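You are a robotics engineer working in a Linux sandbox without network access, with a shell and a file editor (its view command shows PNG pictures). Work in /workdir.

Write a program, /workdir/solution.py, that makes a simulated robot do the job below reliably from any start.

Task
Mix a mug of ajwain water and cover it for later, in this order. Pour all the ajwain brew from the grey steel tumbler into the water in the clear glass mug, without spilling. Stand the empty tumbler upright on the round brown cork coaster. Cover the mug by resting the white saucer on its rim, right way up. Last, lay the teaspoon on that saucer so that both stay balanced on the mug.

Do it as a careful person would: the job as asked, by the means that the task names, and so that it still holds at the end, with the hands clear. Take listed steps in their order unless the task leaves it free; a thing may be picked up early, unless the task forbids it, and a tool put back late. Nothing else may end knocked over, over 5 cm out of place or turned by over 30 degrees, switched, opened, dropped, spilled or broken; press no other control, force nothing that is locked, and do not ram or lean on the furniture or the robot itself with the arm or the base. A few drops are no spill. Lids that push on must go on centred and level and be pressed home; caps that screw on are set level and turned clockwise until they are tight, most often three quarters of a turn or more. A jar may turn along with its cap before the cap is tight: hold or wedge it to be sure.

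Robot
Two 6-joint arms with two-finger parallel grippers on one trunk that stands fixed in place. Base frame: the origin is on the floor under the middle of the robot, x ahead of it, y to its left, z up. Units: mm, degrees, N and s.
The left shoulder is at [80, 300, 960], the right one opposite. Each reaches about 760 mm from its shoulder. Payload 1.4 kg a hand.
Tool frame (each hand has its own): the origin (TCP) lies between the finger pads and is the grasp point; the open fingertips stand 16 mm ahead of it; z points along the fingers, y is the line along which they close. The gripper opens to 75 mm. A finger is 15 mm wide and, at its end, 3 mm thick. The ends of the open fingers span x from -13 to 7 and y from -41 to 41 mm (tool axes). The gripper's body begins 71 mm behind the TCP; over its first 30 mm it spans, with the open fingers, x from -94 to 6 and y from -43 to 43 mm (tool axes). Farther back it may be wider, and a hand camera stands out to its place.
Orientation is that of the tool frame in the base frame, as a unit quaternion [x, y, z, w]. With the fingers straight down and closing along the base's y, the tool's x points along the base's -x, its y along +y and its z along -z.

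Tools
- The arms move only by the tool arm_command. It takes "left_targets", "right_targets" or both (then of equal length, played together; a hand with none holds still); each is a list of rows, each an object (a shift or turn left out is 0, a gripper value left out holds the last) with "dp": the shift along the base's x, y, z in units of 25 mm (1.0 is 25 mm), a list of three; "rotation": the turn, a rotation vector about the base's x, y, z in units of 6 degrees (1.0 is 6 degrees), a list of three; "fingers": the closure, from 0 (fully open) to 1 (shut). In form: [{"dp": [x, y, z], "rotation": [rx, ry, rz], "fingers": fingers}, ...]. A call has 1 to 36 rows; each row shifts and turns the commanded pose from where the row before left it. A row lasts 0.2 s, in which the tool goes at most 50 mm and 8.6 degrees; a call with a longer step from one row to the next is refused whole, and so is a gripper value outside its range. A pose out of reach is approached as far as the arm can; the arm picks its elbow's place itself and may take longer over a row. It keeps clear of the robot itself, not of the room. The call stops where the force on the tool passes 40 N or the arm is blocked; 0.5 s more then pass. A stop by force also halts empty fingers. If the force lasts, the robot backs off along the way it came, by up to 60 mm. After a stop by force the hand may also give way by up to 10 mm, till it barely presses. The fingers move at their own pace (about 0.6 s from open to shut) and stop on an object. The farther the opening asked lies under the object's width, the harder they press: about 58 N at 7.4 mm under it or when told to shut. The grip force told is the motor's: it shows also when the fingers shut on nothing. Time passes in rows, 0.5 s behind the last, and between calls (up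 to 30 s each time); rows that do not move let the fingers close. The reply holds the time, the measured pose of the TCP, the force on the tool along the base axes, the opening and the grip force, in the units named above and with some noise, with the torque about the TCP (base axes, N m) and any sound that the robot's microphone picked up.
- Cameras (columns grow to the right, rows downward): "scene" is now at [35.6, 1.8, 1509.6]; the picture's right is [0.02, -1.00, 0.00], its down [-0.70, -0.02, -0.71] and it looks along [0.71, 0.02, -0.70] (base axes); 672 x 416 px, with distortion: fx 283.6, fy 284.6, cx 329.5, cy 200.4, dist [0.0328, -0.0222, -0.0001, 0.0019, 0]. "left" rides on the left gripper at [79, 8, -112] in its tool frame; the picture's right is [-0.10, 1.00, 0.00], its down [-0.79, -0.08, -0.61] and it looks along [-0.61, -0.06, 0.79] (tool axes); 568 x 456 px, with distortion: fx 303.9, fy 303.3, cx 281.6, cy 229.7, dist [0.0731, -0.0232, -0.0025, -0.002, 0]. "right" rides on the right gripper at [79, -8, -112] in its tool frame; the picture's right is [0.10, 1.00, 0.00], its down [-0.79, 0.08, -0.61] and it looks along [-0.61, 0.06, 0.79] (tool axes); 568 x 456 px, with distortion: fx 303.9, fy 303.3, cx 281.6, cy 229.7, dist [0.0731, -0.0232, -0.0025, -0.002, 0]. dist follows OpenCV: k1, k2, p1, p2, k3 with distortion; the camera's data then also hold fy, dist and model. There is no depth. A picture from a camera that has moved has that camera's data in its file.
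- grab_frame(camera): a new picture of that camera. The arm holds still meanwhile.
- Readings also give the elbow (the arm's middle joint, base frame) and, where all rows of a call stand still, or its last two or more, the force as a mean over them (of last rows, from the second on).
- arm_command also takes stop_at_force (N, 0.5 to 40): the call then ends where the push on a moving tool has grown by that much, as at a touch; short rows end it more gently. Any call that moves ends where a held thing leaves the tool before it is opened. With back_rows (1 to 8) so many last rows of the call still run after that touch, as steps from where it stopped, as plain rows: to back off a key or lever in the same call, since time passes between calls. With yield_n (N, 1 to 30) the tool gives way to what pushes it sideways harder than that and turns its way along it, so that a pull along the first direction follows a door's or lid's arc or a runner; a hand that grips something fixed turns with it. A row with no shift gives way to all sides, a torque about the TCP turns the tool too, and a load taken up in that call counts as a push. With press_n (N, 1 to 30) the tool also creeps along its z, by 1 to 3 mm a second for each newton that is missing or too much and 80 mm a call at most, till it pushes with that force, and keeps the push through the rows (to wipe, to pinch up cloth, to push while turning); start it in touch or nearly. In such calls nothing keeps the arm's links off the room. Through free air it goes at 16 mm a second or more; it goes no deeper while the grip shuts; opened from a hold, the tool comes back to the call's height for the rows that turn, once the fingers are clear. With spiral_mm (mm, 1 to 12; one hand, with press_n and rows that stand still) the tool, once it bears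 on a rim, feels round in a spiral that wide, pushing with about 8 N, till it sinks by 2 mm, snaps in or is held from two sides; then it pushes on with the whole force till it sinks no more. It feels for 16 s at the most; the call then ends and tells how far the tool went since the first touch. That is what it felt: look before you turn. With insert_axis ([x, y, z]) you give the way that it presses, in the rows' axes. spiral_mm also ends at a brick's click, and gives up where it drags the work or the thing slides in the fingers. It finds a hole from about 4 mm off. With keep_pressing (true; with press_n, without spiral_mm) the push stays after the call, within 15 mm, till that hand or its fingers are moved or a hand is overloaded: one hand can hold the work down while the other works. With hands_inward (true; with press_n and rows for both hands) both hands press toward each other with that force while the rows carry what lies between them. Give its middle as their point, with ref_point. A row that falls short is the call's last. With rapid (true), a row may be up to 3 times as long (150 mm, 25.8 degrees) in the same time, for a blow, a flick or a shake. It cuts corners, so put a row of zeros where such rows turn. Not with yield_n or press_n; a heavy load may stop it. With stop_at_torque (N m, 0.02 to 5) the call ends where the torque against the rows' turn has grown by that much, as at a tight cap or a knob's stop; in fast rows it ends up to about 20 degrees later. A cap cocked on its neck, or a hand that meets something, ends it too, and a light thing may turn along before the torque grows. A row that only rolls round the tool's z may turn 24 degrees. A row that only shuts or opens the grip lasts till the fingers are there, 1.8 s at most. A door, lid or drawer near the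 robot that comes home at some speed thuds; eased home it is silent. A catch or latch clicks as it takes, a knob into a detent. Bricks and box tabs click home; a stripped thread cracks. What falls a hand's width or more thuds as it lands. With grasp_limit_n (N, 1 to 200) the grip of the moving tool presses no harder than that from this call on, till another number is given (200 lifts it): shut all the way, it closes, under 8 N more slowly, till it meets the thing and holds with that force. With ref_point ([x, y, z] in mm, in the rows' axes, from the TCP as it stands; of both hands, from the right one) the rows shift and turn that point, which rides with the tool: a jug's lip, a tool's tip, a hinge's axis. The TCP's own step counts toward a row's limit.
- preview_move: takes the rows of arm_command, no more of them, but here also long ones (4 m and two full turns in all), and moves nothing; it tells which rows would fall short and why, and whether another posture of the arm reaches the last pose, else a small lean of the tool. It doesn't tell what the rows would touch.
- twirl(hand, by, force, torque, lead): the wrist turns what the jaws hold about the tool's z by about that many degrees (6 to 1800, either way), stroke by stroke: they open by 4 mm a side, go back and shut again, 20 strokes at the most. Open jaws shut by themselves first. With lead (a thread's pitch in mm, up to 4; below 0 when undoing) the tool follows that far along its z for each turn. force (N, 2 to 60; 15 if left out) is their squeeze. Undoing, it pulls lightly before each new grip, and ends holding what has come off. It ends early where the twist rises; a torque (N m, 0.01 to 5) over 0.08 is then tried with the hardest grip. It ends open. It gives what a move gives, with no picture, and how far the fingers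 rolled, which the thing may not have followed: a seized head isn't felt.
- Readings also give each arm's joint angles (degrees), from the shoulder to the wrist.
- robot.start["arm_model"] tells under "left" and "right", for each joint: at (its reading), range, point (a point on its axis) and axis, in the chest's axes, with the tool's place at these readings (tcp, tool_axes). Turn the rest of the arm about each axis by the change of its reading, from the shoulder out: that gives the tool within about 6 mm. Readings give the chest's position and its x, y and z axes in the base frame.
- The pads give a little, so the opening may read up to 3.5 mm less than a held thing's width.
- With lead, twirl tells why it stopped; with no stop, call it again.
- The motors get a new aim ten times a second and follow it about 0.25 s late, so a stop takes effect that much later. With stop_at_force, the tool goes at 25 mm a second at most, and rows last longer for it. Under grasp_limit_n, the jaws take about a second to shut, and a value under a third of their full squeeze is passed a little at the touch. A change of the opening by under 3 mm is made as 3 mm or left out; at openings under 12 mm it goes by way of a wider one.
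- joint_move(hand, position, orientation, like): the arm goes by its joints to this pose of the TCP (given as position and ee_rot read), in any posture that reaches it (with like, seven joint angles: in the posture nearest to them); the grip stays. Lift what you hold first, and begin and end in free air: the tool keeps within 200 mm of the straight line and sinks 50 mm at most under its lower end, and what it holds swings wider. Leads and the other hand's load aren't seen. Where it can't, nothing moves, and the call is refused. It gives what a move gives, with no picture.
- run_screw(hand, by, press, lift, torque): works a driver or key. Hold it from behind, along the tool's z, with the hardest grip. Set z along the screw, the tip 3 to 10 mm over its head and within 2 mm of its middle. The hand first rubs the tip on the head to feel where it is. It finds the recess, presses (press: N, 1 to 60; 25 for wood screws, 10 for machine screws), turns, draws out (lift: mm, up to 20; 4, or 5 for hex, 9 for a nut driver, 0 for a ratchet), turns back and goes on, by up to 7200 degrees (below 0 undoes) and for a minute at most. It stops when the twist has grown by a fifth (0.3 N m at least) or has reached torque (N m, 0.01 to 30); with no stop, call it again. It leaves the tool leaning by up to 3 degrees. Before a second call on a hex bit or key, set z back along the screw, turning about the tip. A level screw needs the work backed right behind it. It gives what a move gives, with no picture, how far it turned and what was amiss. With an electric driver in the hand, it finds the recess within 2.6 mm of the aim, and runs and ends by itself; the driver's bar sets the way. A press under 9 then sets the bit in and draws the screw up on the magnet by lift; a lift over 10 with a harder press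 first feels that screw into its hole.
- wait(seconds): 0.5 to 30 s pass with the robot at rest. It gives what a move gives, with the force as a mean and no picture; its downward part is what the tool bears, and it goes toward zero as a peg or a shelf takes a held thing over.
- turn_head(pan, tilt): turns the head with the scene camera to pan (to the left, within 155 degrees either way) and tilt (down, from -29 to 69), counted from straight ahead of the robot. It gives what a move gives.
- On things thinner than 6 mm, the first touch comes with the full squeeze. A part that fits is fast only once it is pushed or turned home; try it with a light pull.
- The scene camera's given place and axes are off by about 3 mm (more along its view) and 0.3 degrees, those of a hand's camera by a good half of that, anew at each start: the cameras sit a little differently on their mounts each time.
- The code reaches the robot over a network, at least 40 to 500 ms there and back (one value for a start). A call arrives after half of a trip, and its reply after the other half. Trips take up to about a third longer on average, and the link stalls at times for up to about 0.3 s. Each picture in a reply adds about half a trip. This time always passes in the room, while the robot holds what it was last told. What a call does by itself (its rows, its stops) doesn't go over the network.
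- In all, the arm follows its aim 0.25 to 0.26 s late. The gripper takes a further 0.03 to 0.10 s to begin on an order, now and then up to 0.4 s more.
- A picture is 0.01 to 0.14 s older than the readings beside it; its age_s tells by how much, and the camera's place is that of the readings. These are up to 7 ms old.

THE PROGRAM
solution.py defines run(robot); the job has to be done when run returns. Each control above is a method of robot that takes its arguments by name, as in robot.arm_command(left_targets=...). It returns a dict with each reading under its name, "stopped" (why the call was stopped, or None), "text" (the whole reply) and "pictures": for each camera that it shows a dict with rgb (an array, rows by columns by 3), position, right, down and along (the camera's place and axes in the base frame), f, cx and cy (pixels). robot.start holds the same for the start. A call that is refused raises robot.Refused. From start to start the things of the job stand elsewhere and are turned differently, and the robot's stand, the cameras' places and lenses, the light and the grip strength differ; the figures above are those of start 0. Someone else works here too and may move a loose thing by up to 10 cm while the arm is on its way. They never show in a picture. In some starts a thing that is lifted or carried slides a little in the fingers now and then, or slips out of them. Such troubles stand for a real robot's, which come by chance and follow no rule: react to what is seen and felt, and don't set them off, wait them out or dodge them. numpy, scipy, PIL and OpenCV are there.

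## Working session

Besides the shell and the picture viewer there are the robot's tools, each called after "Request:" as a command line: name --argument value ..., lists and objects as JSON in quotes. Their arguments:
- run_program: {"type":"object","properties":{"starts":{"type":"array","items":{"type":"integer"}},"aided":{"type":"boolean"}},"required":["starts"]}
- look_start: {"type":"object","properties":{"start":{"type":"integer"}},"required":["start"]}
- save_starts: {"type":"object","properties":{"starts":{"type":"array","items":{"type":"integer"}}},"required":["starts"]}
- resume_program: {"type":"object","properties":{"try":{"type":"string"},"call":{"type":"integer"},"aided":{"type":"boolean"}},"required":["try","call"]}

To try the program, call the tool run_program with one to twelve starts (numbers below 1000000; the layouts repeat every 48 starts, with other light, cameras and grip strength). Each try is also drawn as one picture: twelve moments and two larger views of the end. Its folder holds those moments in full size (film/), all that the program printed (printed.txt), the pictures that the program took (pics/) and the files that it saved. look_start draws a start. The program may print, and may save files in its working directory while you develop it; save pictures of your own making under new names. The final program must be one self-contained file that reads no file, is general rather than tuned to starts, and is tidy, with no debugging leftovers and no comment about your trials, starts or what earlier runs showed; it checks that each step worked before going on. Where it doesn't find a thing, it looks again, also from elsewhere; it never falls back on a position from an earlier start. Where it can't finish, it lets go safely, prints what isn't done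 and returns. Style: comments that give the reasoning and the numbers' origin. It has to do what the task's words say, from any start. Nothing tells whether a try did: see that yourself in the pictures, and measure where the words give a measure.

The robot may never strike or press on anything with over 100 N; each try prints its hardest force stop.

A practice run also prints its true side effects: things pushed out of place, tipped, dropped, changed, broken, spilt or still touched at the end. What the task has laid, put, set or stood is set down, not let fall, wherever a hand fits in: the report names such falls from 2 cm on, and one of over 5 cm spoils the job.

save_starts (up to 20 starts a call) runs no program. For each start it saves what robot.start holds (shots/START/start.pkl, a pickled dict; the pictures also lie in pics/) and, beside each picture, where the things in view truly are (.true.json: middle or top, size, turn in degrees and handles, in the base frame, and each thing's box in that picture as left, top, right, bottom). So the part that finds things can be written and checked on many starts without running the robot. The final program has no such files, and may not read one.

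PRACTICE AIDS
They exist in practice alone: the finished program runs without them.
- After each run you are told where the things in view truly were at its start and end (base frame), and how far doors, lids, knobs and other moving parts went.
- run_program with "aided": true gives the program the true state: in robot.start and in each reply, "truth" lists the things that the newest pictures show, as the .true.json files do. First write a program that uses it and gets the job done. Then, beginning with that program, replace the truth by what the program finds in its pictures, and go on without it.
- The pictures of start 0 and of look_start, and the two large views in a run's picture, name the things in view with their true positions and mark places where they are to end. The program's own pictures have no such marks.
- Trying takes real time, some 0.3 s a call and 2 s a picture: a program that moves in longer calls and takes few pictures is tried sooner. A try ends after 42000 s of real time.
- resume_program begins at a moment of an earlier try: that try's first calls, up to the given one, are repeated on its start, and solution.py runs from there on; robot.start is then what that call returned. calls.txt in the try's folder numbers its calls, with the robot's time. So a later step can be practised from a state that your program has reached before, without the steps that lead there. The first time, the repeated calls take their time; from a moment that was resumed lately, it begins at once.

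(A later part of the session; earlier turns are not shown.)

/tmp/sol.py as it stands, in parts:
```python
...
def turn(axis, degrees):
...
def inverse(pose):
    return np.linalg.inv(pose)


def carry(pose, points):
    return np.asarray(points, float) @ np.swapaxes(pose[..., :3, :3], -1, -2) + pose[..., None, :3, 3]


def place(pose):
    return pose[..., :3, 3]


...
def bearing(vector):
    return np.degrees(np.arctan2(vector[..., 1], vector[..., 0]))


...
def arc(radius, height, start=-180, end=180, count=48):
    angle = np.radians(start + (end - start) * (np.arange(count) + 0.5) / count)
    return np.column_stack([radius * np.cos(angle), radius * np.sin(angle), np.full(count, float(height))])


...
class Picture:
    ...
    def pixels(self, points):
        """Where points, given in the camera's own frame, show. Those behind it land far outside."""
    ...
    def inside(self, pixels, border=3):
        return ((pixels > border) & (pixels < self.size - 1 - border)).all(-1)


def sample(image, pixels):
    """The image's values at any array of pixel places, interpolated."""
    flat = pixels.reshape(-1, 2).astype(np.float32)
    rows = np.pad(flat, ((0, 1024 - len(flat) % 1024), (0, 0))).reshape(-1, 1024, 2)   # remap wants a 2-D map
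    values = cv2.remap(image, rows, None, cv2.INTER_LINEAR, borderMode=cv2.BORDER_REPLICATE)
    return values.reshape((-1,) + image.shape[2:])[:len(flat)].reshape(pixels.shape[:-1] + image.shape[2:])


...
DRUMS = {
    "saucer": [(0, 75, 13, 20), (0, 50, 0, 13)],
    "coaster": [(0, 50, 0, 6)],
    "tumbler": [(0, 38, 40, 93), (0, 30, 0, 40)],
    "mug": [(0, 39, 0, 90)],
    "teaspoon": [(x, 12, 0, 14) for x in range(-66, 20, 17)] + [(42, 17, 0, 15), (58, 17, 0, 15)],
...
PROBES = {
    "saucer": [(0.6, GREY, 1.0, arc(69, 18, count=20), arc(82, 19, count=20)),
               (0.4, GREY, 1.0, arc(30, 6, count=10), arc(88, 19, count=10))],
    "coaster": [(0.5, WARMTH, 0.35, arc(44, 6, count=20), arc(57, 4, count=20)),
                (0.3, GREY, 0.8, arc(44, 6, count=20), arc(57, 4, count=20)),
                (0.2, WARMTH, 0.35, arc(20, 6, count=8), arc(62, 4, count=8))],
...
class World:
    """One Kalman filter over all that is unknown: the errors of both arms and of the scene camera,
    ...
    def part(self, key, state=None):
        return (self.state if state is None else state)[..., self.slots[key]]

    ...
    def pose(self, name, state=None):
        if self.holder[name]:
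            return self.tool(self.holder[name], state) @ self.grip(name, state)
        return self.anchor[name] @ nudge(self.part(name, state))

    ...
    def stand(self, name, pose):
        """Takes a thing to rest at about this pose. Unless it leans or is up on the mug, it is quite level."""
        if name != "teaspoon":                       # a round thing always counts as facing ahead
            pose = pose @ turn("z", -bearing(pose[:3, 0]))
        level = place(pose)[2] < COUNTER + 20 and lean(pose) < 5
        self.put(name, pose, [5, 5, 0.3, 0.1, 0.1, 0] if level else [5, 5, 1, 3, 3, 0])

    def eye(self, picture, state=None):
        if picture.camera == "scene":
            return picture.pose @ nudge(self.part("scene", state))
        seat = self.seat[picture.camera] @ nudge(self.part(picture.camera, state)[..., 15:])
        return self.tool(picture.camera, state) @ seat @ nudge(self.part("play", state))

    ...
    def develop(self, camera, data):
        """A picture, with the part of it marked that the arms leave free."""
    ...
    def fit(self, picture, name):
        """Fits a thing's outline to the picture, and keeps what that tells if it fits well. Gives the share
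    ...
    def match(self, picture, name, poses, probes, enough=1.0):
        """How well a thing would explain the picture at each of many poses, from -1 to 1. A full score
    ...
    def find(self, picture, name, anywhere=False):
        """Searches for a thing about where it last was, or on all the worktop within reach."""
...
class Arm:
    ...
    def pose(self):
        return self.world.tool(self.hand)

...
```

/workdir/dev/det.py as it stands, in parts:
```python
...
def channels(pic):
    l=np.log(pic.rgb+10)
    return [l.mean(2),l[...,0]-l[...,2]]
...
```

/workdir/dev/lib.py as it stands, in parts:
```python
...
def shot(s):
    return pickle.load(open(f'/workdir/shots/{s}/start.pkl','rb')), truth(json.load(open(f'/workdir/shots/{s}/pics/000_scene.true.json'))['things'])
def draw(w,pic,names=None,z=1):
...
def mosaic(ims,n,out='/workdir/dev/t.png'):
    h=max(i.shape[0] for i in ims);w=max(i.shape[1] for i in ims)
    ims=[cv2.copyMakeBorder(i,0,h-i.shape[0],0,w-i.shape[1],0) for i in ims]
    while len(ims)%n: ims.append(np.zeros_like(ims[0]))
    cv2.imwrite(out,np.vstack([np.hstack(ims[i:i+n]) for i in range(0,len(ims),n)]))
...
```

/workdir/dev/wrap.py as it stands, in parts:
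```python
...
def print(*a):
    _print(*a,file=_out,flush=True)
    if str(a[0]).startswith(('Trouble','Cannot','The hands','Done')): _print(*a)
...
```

```bash
cd /workdir; cat dev/lib.py; cat dev/wrap.py dev/wrap2.py; cat dev/c69.py; head -40 runs/046_start255/dev.txt | cut -c1-220
```

```text
import sys,pickle,time,json,glob,os
src=''.join(open(f'/workdir/src/p{i}.py').read() for i in (1,2,3,4) if os.path.exists(f'/workdir/src/p{i}.py'))
open('/tmp/sol.py','w').write(src)
exec(compile(src,'/tmp/sol.py','exec'))
np.set_printoptions(precision=2,suppress=True,linewidth=200)
TN={'saucer':'saucer','coaster':'coaster','tumbler':'steel tumbler','mug':'rim of the glass mug','teaspoon':'teaspoon'}
def truth(lst):
    T={t['name']:t for t in lst}; o={}
    for n,k in TN.items():
        if k in T:
            c=T[k].get('centre') or T[k]['top']; z=T[k]['foot_top_z'][0] if 'foot_top_z' in T[k] else c[2]-90
            o[n]=shift(c[0],c[1],z)@turn('z',T[k]['yaw'] if n=='teaspoon' else 0)
    return o
def shot(s):
    return pickle.load(open(f'/workdir/shots/{s}/start.pkl','rb')), truth(json.load(open(f'/workdir/shots/{s}/pics/000_scene.true.json'))['things'])
def draw(w,pic,names=None,z=1):
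    im=np.clip(255*(pic.rgb[...,::-1]/255)**.7,0,255).astype(np.uint8); im[pic.free<.5]//=2; im[...,0][pic.free<.5]+=30
    im=cv2.resize(im,None,fx=z,fy=z,interpolation=cv2.INTER_CUBIC)
    for n in names or w.anchor:
        if n=='teaspoon': pts=np.vstack([spoon_handle(0),spoon_bowl(24,16)]); px=pic.pixels(carry(inverse(w.eye(pic))@w.pose(n),pts))
        else: pts,px,_,_=w.project(pic,n,looks(n,place(inverse(w.pose(n))@w.eye(pic))),w.state)
        v=w.visible(pic,n,carry(w.pose(n),pts))
        for p,k in zip(px,v):
            if abs(p).max()<2000: cv2.circle(im,tuple(int(round((a+.5)*z-.5)) for a in p),1,(0,255,0) if k else (0,0,255),-1)
    return im
def mosaic(ims,n,out='/workdir/dev/t.png'):
    h=max(i.shape[0] for i in ims);w=max(i.shape[1] for i in ims)
    ims=[cv2.copyMakeBorder(i,0,h-i.shape[0],0,w-i.shape[1],0) for i in ims]
    while len(ims)%n: ims.append(np.zeros_like(ims[0]))
    cv2.imwrite(out,np.vstack([np.hstack(ims[i:i+n]) for i in range(0,len(ims),n)]))
def load(run):
    """start and calls of a run, with pictures put back"""
    if not os.path.isdir(run): run=sorted(glob.glob('/workdir/runs/'+run+'*'))[0]
    s,log=pickle.load(open(run+'/log.pkl','rb')); files=sorted((f for f in glob.glob(run+'/pics/*.png') if not os.path.basename(f).startswith('000')),key=lambda f:int(os.path.basename(f).split('_')[0]))
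    for k,kw,r in log:
        if k=='grab_frame':
            f=files.pop(0); assert f.endswith(kw['camera']+'.png'),f
            r['pictures'][kw['camera']]['rgb']=cv2.imread(f)[...,::-1]; r['file']=os.path.basename(f)[:-4]
    return s,log
def frames(run,names=('saucer','coaster','tumbler','mug')):
    """runs the filter over a run's pictures, things starting from the truth; yields before each picture's fits"""
    s,log=load(run); w=World(s); T=truth(s['truth']); T.update(truth(next(r for k,_,r in log if k=='grab_frame')['truth']))
    for n in T: w.put(n,T[n],[1,1,.3,.1,.1,0])
    for k,kw,r in log:
        if k=='grab_frame':
            pic=w.develop(kw['camera'],r['pictures'][kw['camera']]); yield w,pic,r
            for n in names: w.fit(pic,n)
        elif isinstance(r,dict): w.read(r)
def rectify(w,pic,pose,half=60,lo=-15,hi=110,z=5):
    """view of the vertical plane through a thing, facing the eye"""
    e=place(inverse(pose)@w.eye(pic)); F=pose@turn('z',bearing(-e))
    y,h=np.meshgrid(np.arange(half,-half,-1/z),np.arange(hi,lo,-1/z)); X=np.stack([0*y,y,h],-1)
    uv=pic.pixels(carry(inverse(w.eye(pic))@F,X.reshape(-1,3))).reshape(y.shape+(2,))
    return np.clip(255*(sample(pic.rgb,uv)[...,::-1]/255)**.6,0,255).astype(np.uint8),length(e[:2]),e[2]


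# ---- development wrapper
import pickle as _pk, traceback as _tb
np.set_printoptions(precision=1, suppress=True, linewidth=200)
_TN={'saucer':'saucer','coaster':'coaster','tumbler':'steel tumbler','mug':'rim of the glass mug','teaspoon':'teaspoon'}
class _Proxy:
    def __init__(s, r): s.r=r; s.start=r.start; s.Refused=r.Refused; s.log=[]; s.truth=r.start.get('truth',[]); s.clock=0
    def __getattr__(s, k):
        def f(**kw):
            try: rep=getattr(s.r,k)(**kw)
            except s.r.Refused as e:
                s.log.append((k,kw,('refused',str(e)))); print('REFUSED',k,e); raise
            small={a:b for a,b in rep.items() if a!='pictures'}
            small['pictures']={c:{a:b for a,b in p.items() if a!='rgb'} for c,p in rep.get('pictures',{}).items()}
            s.log.append((k,kw,small)); s.clock=rep.get('clock',s.clock)
            if rep.get('truth'): s.truth=rep['truth']
            extra=[l for l in rep['text'].split('\n') if l.split(':')[0] not in rep and l.strip() and l!='taken']
            if rep['stopped'] or extra: print('   [%d] %s stopped=%s %s'%(len(s.log),k,rep['stopped'],' / '.join(extra)[:300]))
            return rep
        return f
def tr(robot,name):
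    for t in robot.truth:
        if t['name']==_TN[name]: return 'true %s tilt %s yaw %s'%(np.array(t.get('centre') or t.get('top')).astype(int),t.get('tilt'),t.get('yaw'))+str({k:v for k,v in t.items() if k not in('name','centre','top','size','yaw','tilt','foot_top_z','box','handles')} or '')
    return name+' not in truth'
_run=run
_out=open('dev.txt','w'); _print=print
def print(*a):
    _print(*a,file=_out,flush=True)
    if str(a[0]).startswith(('Trouble','Cannot','The hands','Done')): _print(*a)
def run(robot):
    p=_Proxy(robot)
    try: _run(p)
    except Exception: print(_tb.format_exc()); _print(_tb.format_exc()[-200:])
    _pk.dump((robot.start,p.log),open('log.pkl','wb'))
def _note(arm, what, name=None, tool=None):
    job=_J[0]; r=job.robot; w=job.world; name=name or arm.held or _J[1]
    if r.truth: r.grab_frame(camera=arm.hand)
    e=''
    if tool is not None:
        e=step_of(arm.pose@inverse(tool)); e[:3]=place(arm.pose)-place(tool); e='err %s'%e
    est=''
    if name in w.anchor: P=w.pose(name); est='%s %.0f'%(place(P@shift(0,0,HEIGHT[name]/2)),lean(P))+(' yaw %.0f'%bearing(P[:3,0]) if name=='teaspoon' else '')
    print('%4d #%d %-7s %s %s w %.1f | est %s | %s'%(r.clock,len(r.log),what,arm.hand[0],e,arm.opening,est,tr(r,name) if r.truth and name else ''))
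_J=[None,None]
def _wrap(cls,name,after=None,before=None):
    f=getattr(cls,name)
    def g(self,*a,**k):
        if before: before(self,*a,**k)
        out=f(self,*a,**k)
        if after: after(self,*a,**k)
        return out
    setattr(cls,name,g)
_wrap(Job,'__init__',lambda s,r: _J.__setitem__(0,s))
def _pk0(s,arm,name,grip):
    _J[1]=name; print('PICK',name,arm.hand,np.argmin([abs(g-grip).sum() for g,_ in grips(name)]))
_wrap(Job,'pick',before=_pk0)
_wrap(Arm,'fingers',lambda s,o,**k: (o==0 or s.world.anchor and _J[1] and length(place(s.pose)-place(s.world.pose(_J[1])))<110) and _note(s,'jaws%d'%o))
_wrap(Arm,'line',lambda s,p,*a: _J[1] and _note(s,'line',None,p))
_wrap(Arm,'settle',lambda s,p,w=0,**k: w<4 and _note(s,'settle',None,p))
_wrap(Job,'set_down',before=lambda s,arm,p: print('SET',arm.held,place(p),'lean %.0f'%lean(p),'pitch %.0f'%(lean(s.tool_for(arm,p))-90)))
_look=Job.look
def _look2(self,camera,sought=(),anywhere=False):
    w=self.world; q={}; chk=w.check; fnd=w.find
    def check(p,n):
        r=chk(p,n)
        if r is not None and n not in q: q[n]='%s%s%s'%(n[:3],'+' if r else '-','%.2f'%r if 0<r<.75 else '')
        return r
    def find(p,n,a=False):
        q.setdefault(n,''); b=n in w.anchor and place(w.pose(n)); r=fnd(p,n,a); q[n]+=' find-%s%s'%(n[:3],('=%s'%(place(w.pose(n))-b)[:2] if b is not False else '!') if r else '?'); return r
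    w.check=check; w.find=find
    try: out=_look(self,camera,sought,anywhere)
    finally: del w.check, w.find
    o='     #%d %-5s %s'%(len(self.robot.log),camera,' '.join(q.values()))
    for n in w.anchor:
        if w.holder[n]==camera and out[n]: o+=' d%s'%w.part(n)
    last=self.__dict__.setdefault('_t',{})
    for t in self.robot.truth:
        n=[n for n in _TN if _TN[n]==t['name']]
        if not n: continue
        c=np.array(t.get('centre') or t['top'])
        if n[0] in last and length(c-last[n[0]])>2 and not w.holder.get(n[0]): o+=' MOVED %s %s'%(n[0],c-last[n[0]])
        last[n[0]]=c
        if w.holder.get(n[0]): del last[n[0]]
    print(o); return out
Job.look=_look2
_ds=World.dark_share
def _ds2(w,p):
    v=_ds(w,p); print('dark %.3f'%v); return v
World.dark_share=_ds2
_dev=World.develop; _snap={}
def _develop(w,camera,data):
    _snap[len(_J[0].robot.log)]=(camera,copy.deepcopy({k:getattr(w,k) for k in ('state','cov','posture','opening','load','anchor','holder')})); return _dev(w,camera,data)
World.develop=_develop
_run2=run
def run(robot):
    _run2(robot); _pk.dump(_snap,open('snap.pkl','wb'))
_cg=Job.check_grip
def _cg2(self,arm):
    w=self.world; n=arm.held; b=w.grip(n); _sh=_cg(self,arm); d=step_of(w.grip(n)@inverse(b)); o=''
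    if n=='tumbler':
        g=inverse(w.grip(n)); tip=carry(g,[[0,0,16]])[0]; dirn=g[:2,2]/length(g[:2,2]); o='d%.0f h%.0f p%.0f'%(tip[:2]@dirn,tip[2],lean(g)-90)
    if n!='teaspoon': print('     #%d grip  %s w%.1f %s %s lean %.0f'%(len(self.robot.log),n[:3],arm.opening,'LOST' if not d.round(6).any() else d.round(),o,lean(w.pose(n))))
    return _sh
Job.check_grip=_cg2
_wc=World.water_colour
def _wc2(w,p):
    v=_wc(w,p); print('water %.2f %.2f'%tuple(v)); return v
World.water_colour=_wc2
# ---- fault injection (dev only)
_FAULT=None
if _FAULT=='saucer':
    _sd0=Job.set_down
    def _sd1(self,arm,pose,done=[]):
        if arm.held=='saucer' and not done: done.append(1); pose=shift(8,6,0)@pose
        return _sd0(self,arm,pose)
    Job.set_down=_sd1
_rk=Job.rake; _raked=[]
def _rk2(self):
    w=self.world; _J[1]='teaspoon'; a=w.pose('teaspoon'); _rk(self); b=w.pose('teaspoon')
    print('RAKE',place(a)[:2],'%.0f'%bearing(a[:3,0]),'->',place(b)[:2],'%.0f'%bearing(b[:3,0]),'edge %.0f'%w.edge)
    if place(b)[0]<place(a)[0]-20 and self.can_take is not None: _raked.append(1)
Job.rake=_rk2
if _FAULT=='rake':
    _ft=Job.fetch
    def _ft2(self,name,*a,**k):
        for _ in range(2):
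            if name=='teaspoon' and not _raked and not self.world.holder[name]:
                try: self.rake()
                except Trouble as t: print('forced rake:',t); _raked.append(0)
        return _ft(self,name,*a,**k)
    Job.fetch=_ft2
from c68 import *
job,w=restore('046_start255',64)
T={'tumbler':(555,153),'coaster':(676,179),'saucer':(659,-164),'mug':(551,-12)}
for n in sorted(job.snap):
    if n>100 and n not in (127,128,162,191,193,200,212,226): continue
    w.__dict__.update(copy.deepcopy(job.snap[n][1]))
    if len(w.anchor)<5: continue
    print(n,job.snap[n][0][0],' '.join('%s%s'%(k[:3],(place(w.pose(k))[:2]-T[k]).round().astype(int)) for k in T if not w.holder[k]),'sc',w.part('scene').round(1),'L',w.part('left')[[0,1,2,3,4,5,10,11,12]].round(1))
     #8 scene  find-sau!  find-coa?  find-tum!  find-mug!  find-tea!
     #10 scene sau+ tum+ mug+ tea+  find-coa?
     #12 scene sau+ tum- find-tum=[-4.6  4. ] mug+ tea+  find-coa?
     #14 scene sau+ tum- find-tum? mug+ tea+  find-coa?
     #16 scene sau+ tum- find-tum? mug+ tea+  find-coa?
     #19 left  tum+ mug-  find-coa!
     #23 left  sau+
     #25 left  sau+ coa+ tum+
     #28 left  sau+ mug-
     #29 scene sau+ mug+ tea+
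     #31 left  sau+ coa- tum+ mug-
     #33 scene sau+ coa- find-coa? tum- find-tum? mug+ tea+
     #36 right coa+ tum-
     #38 right tum-
     #39 scene tum- find-tum? mug+
     #41 right sau- coa+
     #42 scene coa- find-coa? tum- find-tum? mug+ tea+
     #44 right coa+ tum- mug-
     #45 scene coa- find-coa? tum- find-tum? mug+
     #47 scene sau+ coa- find-coa? tum- find-tum? mug+ tea+
     #49 scene sau+ coa- find-coa? tum- find-tum? mug+ tea+
     #51 scene sau+ coa- find-coa? tum- find-tum? mug+ tea+
     #53 scene sau+ coa- find-coa? tum+ find-tum? mug+ tea+
     #55 scene sau+ coa- find-coa? tum- find-tum? mug+ tea+
     #57 scene sau+ coa- find-coa? tum- find-tum? mug+ tea+
     #60 left  sau+ coa+ tum+ mug-
fetch tumbler 8.286380170928245 8.211240375783177 False
PICK tumbler left 0
     #64 scene sau+ coa- find-coa? tum- find-tum? mug+ tea+
     #65 left  sau+ coa+ tum+ mug-
     #67 scene sau+ mug+ tea+  find-tum?
     #68 left  coa+ tum- find-tum? mug-
     #71 right tum+
 184 #74 line    l err [-0.1  1.  -1.4  0.3  0.1 -0. ] w 75.0 | est [575.  158.6 956.3] 0 | 
 184 #74 settle  l err [-0.1  1.  -1.4  0.3  0.1 -0. ] w 75.0 | est [575.  158.6 956.3] 0 | 
 185 #75 jaws0   l  w 61.6 | est [575.  158.6 956.3] 0 | 
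 187 #76 jaws75  l  w 75.0 | est [575.  158.6 956.3] 0 | 
 188 #77 settle  l err [ 0.   0.3 -0.4  0.   0.  -0. ] w 75.0 | est [575.  158.6 956.3] 0 | 
 189 #78 jaws0   l  w 65.2 | est [575.  158.6 956.3] 0 | 
 191 #79 line    l err [ 0.8 -0.3  0.3 -0.1 -0.1  0.1] w 65.2 | est [578.4 157.8 985. ] 0 | 
```

```bash
cd /workdir/dev; cat > c70.py <<'EOF'
from lib import *
ims=[]
for s in (255,303,351,399,15):
    st,T=shot(s); w=World(st); pic=w.develop('scene',st['pictures']['scene'])
    out={}
    for n in DRUMS:
        r=w.find(pic,n,True); out[n[:3]]=(place(w.pose(n))-place(T[n]))[:2].round(1) if r else None
    print(s,out,'scene err',w.part('scene'))
    # score of the coaster at truth
    P=T['coaster']@turn('z',bearing(place(T['coaster'])-place(w.eye(pic))))
    w2=World(st); p2=w2.develop('scene',st['pictures']['scene'])
    print('   coaster score at truth',w2.match(p2,'coaster',P[None],PROBES['coaster']),[w2.match(p2,'coaster',P[None],[(1,)+p[1:]]) for p in PROBES['coaster']])
    w2.stand('coaster',T['coaster']); print('   fit',w2.fit(p2,'coaster'))
    im=draw(w,pic,z=6); c=pic.pixels(carry(inverse(w.eye(pic)),[place(T['coaster'])]))[0]*6
    x,y=int(c[0]),int(c[1]); ims.append(im[y-150:y+330,x-220:x+220])
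mosaic(ims,3)
EOF
python c70.py
```

```text
255 {'sau': array([4.6, 4.5]), 'coa': array([4.3, 5. ]), 'tum': None, 'mug': array([5.6, 4. ]), 'tea': array([11.2,  0.3])} scene err [ 0.21 -0.49  1.06 -0.02  0.09  0.01]
   coaster score at truth [0.26] [array([0.26], dtype=float32), array([0.43], dtype=float32), array([0.02], dtype=float32)]
   fit 0.6527777777777778
303 {'sau': array([0.4, 0.7]), 'coa': None, 'tum': array([11.3, -2.4]), 'mug': array([-10.2,  -1.9]), 'tea': array([ 4.7, -3. ])} scene err [ 0.12  3.34  2.46 -0.44  0.14 -0.4 ]
   coaster score at truth [0.47] [array([0.4], dtype=float32), array([0.68], dtype=float32), array([0.32], dtype=float32)]
   fit 0
351 {'sau': array([ 8.9, -0.5]), 'coa': array([9.2, 0.8]), 'tum': None, 'mug': array([ 9.2, -0.6]), 'tea': array([14.4, -2.9])} scene err [-0.35 -0.12  0.32 -0.04 -0.02  0.06]
   coaster score at truth [0.21] [array([0.3], dtype=float32), array([0.39], dtype=float32), array([-0.29], dtype=float32)]
   fit 0.6527777777777778
399 {'sau': array([-2.5, -1.9]), 'coa': None, 'tum': array([ 7.2, -6.5]), 'mug': array([-12.9,  -3.8]), 'tea': array([-4.2, -6.1])} scene err [ 0.47  3.26  0.42 -0.43  0.26 -0.43]
   coaster score at truth [0.59] [array([0.55], dtype=float32), array([0.74], dtype=float32), array([0.46], dtype=float32)]
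   fit 0
15 {'sau': array([0.7, 0.5]), 'coa': None, 'tum': array([ 8.5, -3.1]), 'mug': array([-9.3, -0.1]), 'tea': array([ 4.9, -3.4])} scene err [-0.13  2.53  3.16 -0.43  0.19 -0.39]
   coaster score at truth [0.43] [array([0.39], dtype=float32), array([0.64], dtype=float32), array([0.23], dtype=float32)]
   fit 0
```

View /workdir/dev/t.png

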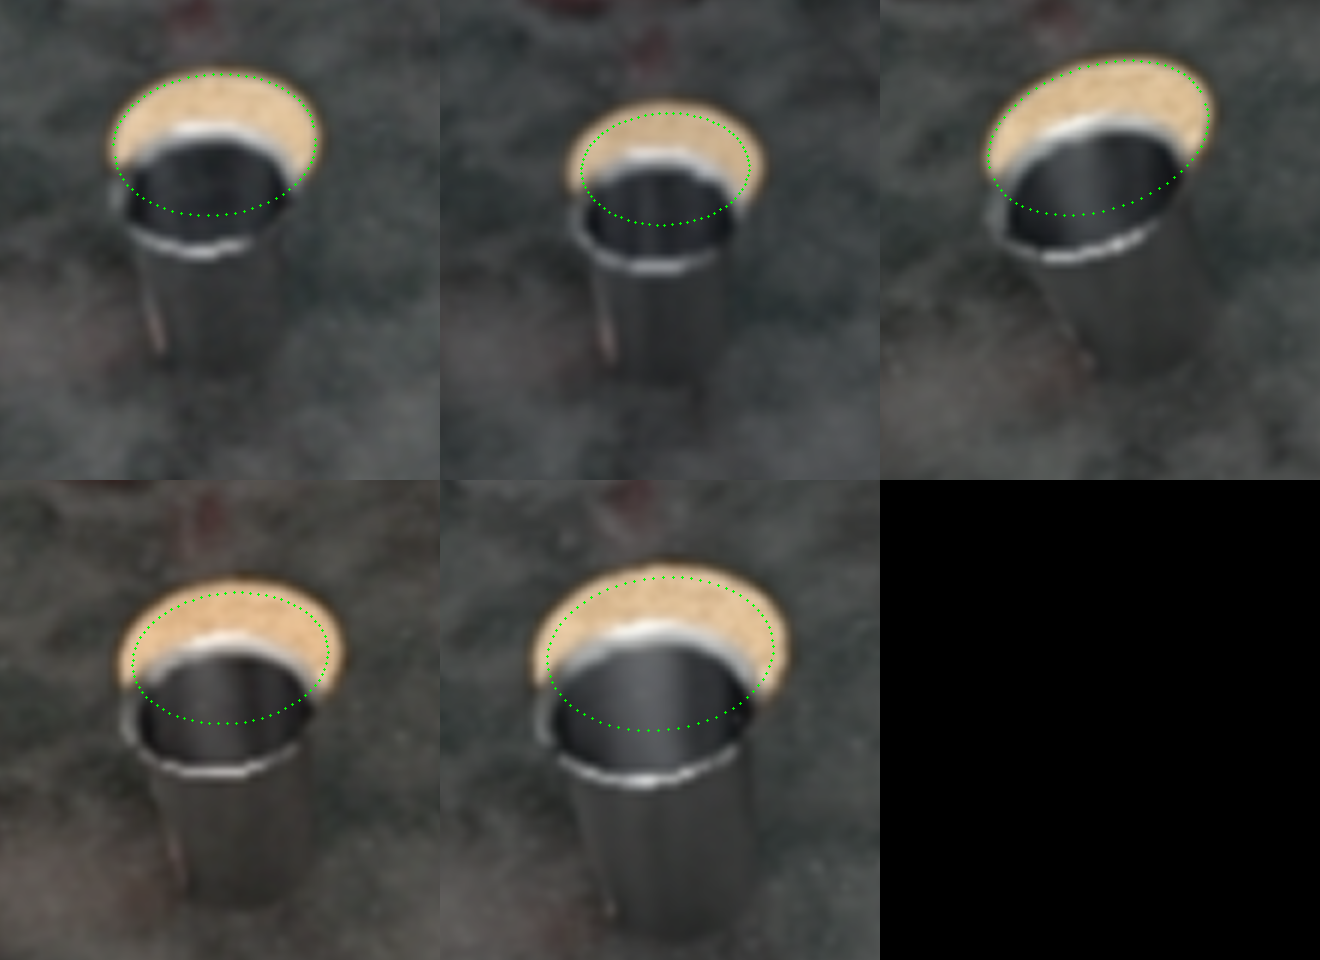

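```bash
cd /workdir/dev; cp -r ../src ../src_v14; cat ed.py; cat > c71.py <<'EOF'
from lib import *
ims=[]
for s in (255,303,351,399,15,3,7,20):
    st,T=shot(s); w=World(st); pic=w.develop('scene',st['pictures']['scene'])
    g,wa=pic.channels[...,0],pic.channels[...,1]
    def val(pose,pts): 
        px=pic.pixels(carry(inverse(w.eye(pic))@pose,pts)); return np.median(sample(g,px)),np.median(sample(wa,px))
    P=T['coaster']@turn('z',bearing(place(T['coaster'])-place(w.eye(pic))))
    print(s,'median %.2f %.2f'%(np.median(g),np.median(wa)),'cork %.2f %.2f'%val(P,arc(35,6,-60,60)),'top %.2f %.2f'%val(P,arc(75,0)),'saucer %.2f %.2f'%val(T['saucer'],arc(50,12)))
    c=pic.pixels(carry(inverse(w.eye(pic)),[place(T['tumbler'])+[0,0,80]]))[0]; x,y=int(c[0]),int(c[1])
    for ch in (g,g-2.5*np.maximum(wa-np.median(wa)-0.1,0)):
        im=np.clip((ch[y-32:y+32,x-32:x+32]-3.3)*110,0,255).astype(np.uint8)
        ims.append(cv2.cvtColor(cv2.resize(im,None,fx=4,fy=4,interpolation=cv2.INTER_CUBIC),cv2.COLOR_GRAY2BGR))
mosaic(ims,4)
EOF
python c71.py
```

```text
def sub(f,a,b):
    f='/workdir/src/p%d.py'%f; s=open(f).read(); assert s.count(a)==1,(f,a,s.count(a)); open(f,'w').write(s.replace(a,b))
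def cut(f,a,b,new):
    f='/workdir/src/p%d.py'%f; s=open(f).read(); assert s.count(a)==1,(f,a,s.count(a)); i=s.index(a); j=s.index(b,i) if b else len(s); open(f,'w').write(s[:i]+new+s[j:])
255 median 4.43 -0.04 cork 5.17 0.48 top 3.88 -0.06 saucer 5.54 -0.03
303 median 4.37 -0.07 cork 5.03 0.48 top 3.74 -0.08 saucer 5.48 -0.06
351 median 4.34 -0.04 cork 5.14 0.50 top 3.77 -0.04 saucer 5.54 -0.02
399 median 4.37 0.09 cork 5.10 0.62 top 3.85 0.07 saucer 5.52 0.08
15 median 4.33 -0.00 cork 5.13 0.53 top 3.83 -0.03 saucer 5.54 -0.00
3 median 4.47 -0.04 cork 5.32 0.47 top 4.00 -0.06 saucer 5.58 -0.00
7 median 4.39 0.04 cork 5.09 0.60 top 3.85 0.05 saucer 5.51 0.04
20 median 4.24 -0.04 cork 5.09 0.51 top 3.81 -0.03 saucer 5.15 -0.02
```

View /workdir/dev/t.png

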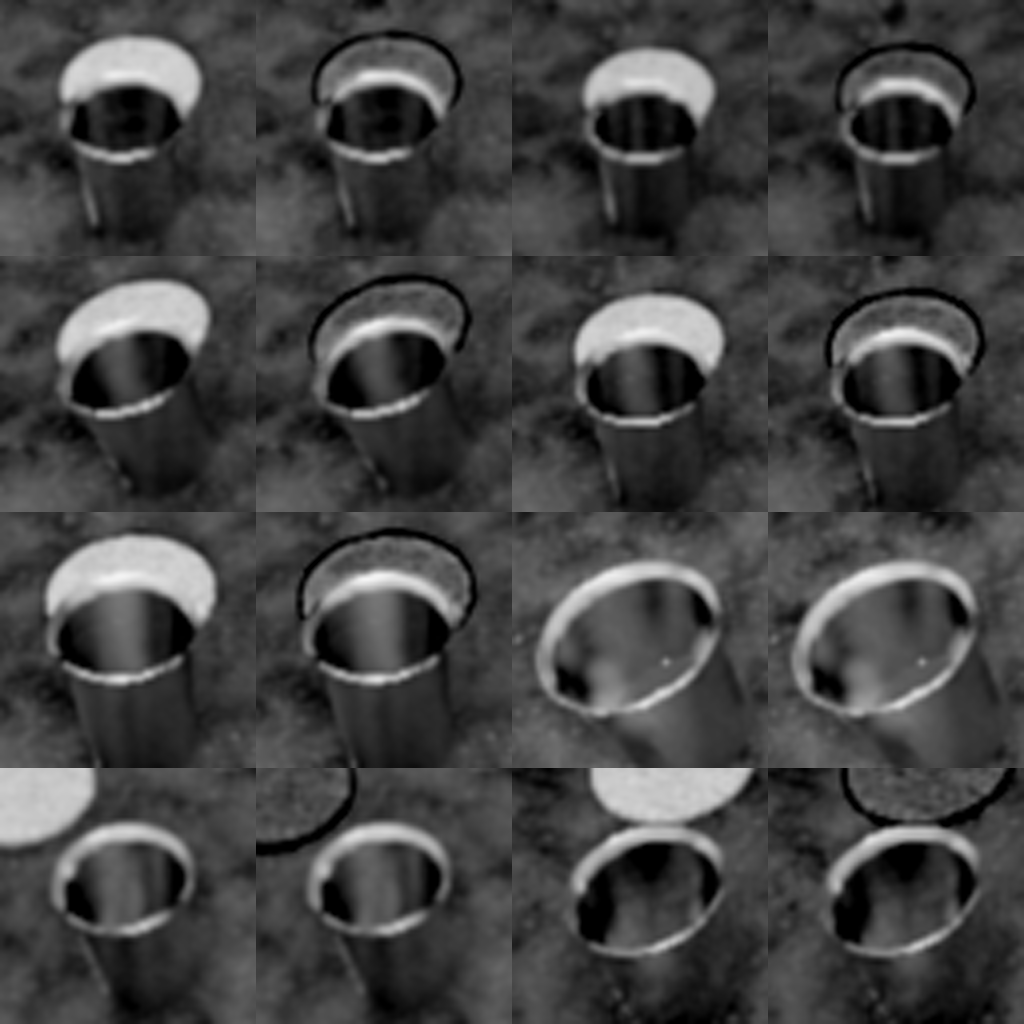

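```bash
cd /workdir/dev; cat > c71.py <<'EOF'
from lib import *
ims=[]
for s in (255,303,351,399,15,20):
    st,T=shot(s); w=World(st); pic=w.develop('scene',st['pictures']['scene'])
    g,wa=pic.channels[...,0],pic.channels[...,1]
    c=pic.pixels(carry(inverse(w.eye(pic)),[place(T['tumbler'])+[0,0,80]]))[0]; x,y=int(c[0]),int(c[1])
    R,G,B=np.moveaxis(pic.rgb,2,0)
    orange=np.maximum(R-B*np.exp(np.median(wa)+0.1),0)
    lin=np.log(np.maximum(pic.rgb.mean(2)-1.4*orange,0)+10)
    lin2=np.log(np.maximum(pic.rgb.mean(2)-1.2*orange,0)+10)
    floor=np.maximum(g-3*np.maximum(wa-np.median(wa)-0.1,0),np.minimum(g,np.median(g)-0.3))
    for ch in (g,lin,lin2,floor):
        im=np.clip((ch[y-32:y+32,x-32:x+32]-3.3)*110,0,255).astype(np.uint8)
        ims.append(cv2.cvtColor(cv2.resize(im,None,fx=3,fy=3,interpolation=cv2.INTER_CUBIC),cv2.COLOR_GRAY2BGR))
mosaic(ims,8)
EOF
python c71.py
```

```text
(no output)
```

View /workdir/dev/t.png

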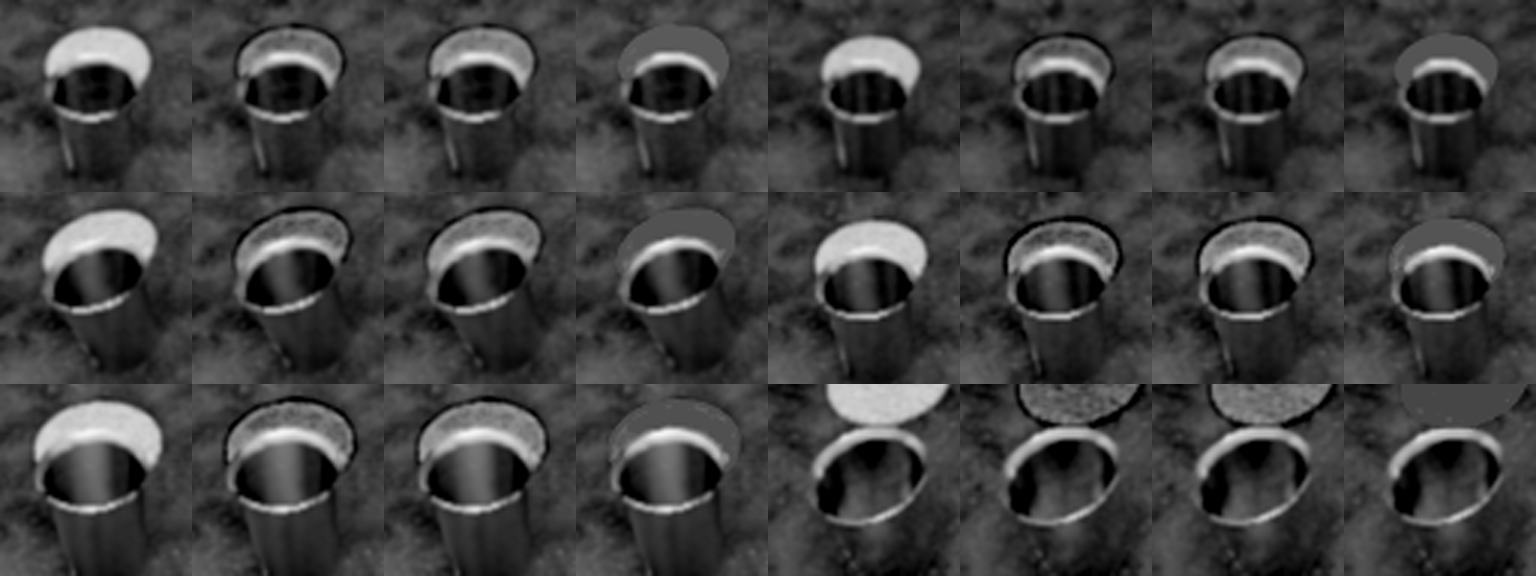

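```bash
cd /workdir/dev; cat > c72.py <<'EOF'
from lib import *
rows=[]
for d in sorted(glob.glob('/workdir/shots/*'),key=lambda d:int(os.path.basename(d))):
    s=int(os.path.basename(d)); st,T=shot(s); w=World(st)
    for cam in ('scene','left','right'):
        pic=w.develop(cam,st['pictures'][cam]); g,wa=pic.channels[...,0],pic.channels[...,1]
        def val(n,pts):
            if n not in T: return np.nan
            px=pic.pixels(carry(inverse(w.eye(pic))@T[n],pts)); ok=pic.inside(px)&(sample(pic.free,px)>.5)
            return np.median(sample(wa,px)[ok]) if ok.sum()>10 else np.nan
        if cam=='scene': rows.append((s,np.median(wa),np.percentile(g,25),val('coaster',arc(30,6)),val('saucer',arc(50,12)),val('tumbler',arc(36,92)),val('coaster',arc(90,0))))
        else: rows[-1]+=(np.median(wa),np.percentile(g,25))
r=np.array(rows); print(len(r)); print('s med p25 cork saucer lip top | Lmed Lp25 Rmed Rp25'); print(np.nanmin(r,0)); print(np.nanmedian(r,0)); print(np.nanmax(r,0))
print(np.sort(r[:,6])); print(np.sort(r[:,3]))
EOF
python c72.py
```

```text
64
s med p25 cork saucer lip top | Lmed Lp25 Rmed Rp25
[ 0.   -0.07  3.71  0.04 -0.06 -0.08 -0.08 -0.07  3.81 -0.03  3.67]
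[31.5   0.05  3.89  0.6   0.03  0.02  0.05  0.11  4.02  0.13  4.  ]
[399.     0.24   4.11   0.75   0.18   0.18   0.23   0.32   4.28   0.25   4.21]
[-0.08 -0.08 -0.06 -0.05 -0.05 -0.05 -0.04 -0.04 -0.04 -0.04 -0.03 -0.02 -0.02 -0.02 -0.02 -0.02 -0.01 -0.    0.01  0.01  0.02  0.02  0.03  0.03  0.03  0.03  0.04  0.04  0.04  0.04  0.04  0.05  0.05
  0.05  0.05  0.05  0.06  0.06  0.06  0.07  0.07  0.07  0.07  0.08  0.08  0.08  0.09  0.09  0.09  0.09  0.09  0.09  0.09  0.1   0.12  0.12  0.13  0.13  0.13  0.16  0.18  0.2   0.22  0.23]
[0.04 0.14 0.15 0.22 0.46 0.46 0.48 0.5  0.5  0.5  0.5  0.52 0.52 0.52 0.53 0.54 0.54 0.55 0.55 0.56 0.56 0.57 0.58 0.58 0.58 0.58 0.58 0.59 0.59 0.59 0.6  0.6  0.6  0.6  0.6  0.6  0.6  0.6  0.61
 0.61 0.61 0.61 0.62 0.63 0.63 0.63 0.64 0.64 0.65 0.65 0.65 0.65 0.66 0.66 0.67 0.68 0.68 0.68 0.68 0.69 0.69 0.73 0.74 0.75]
```

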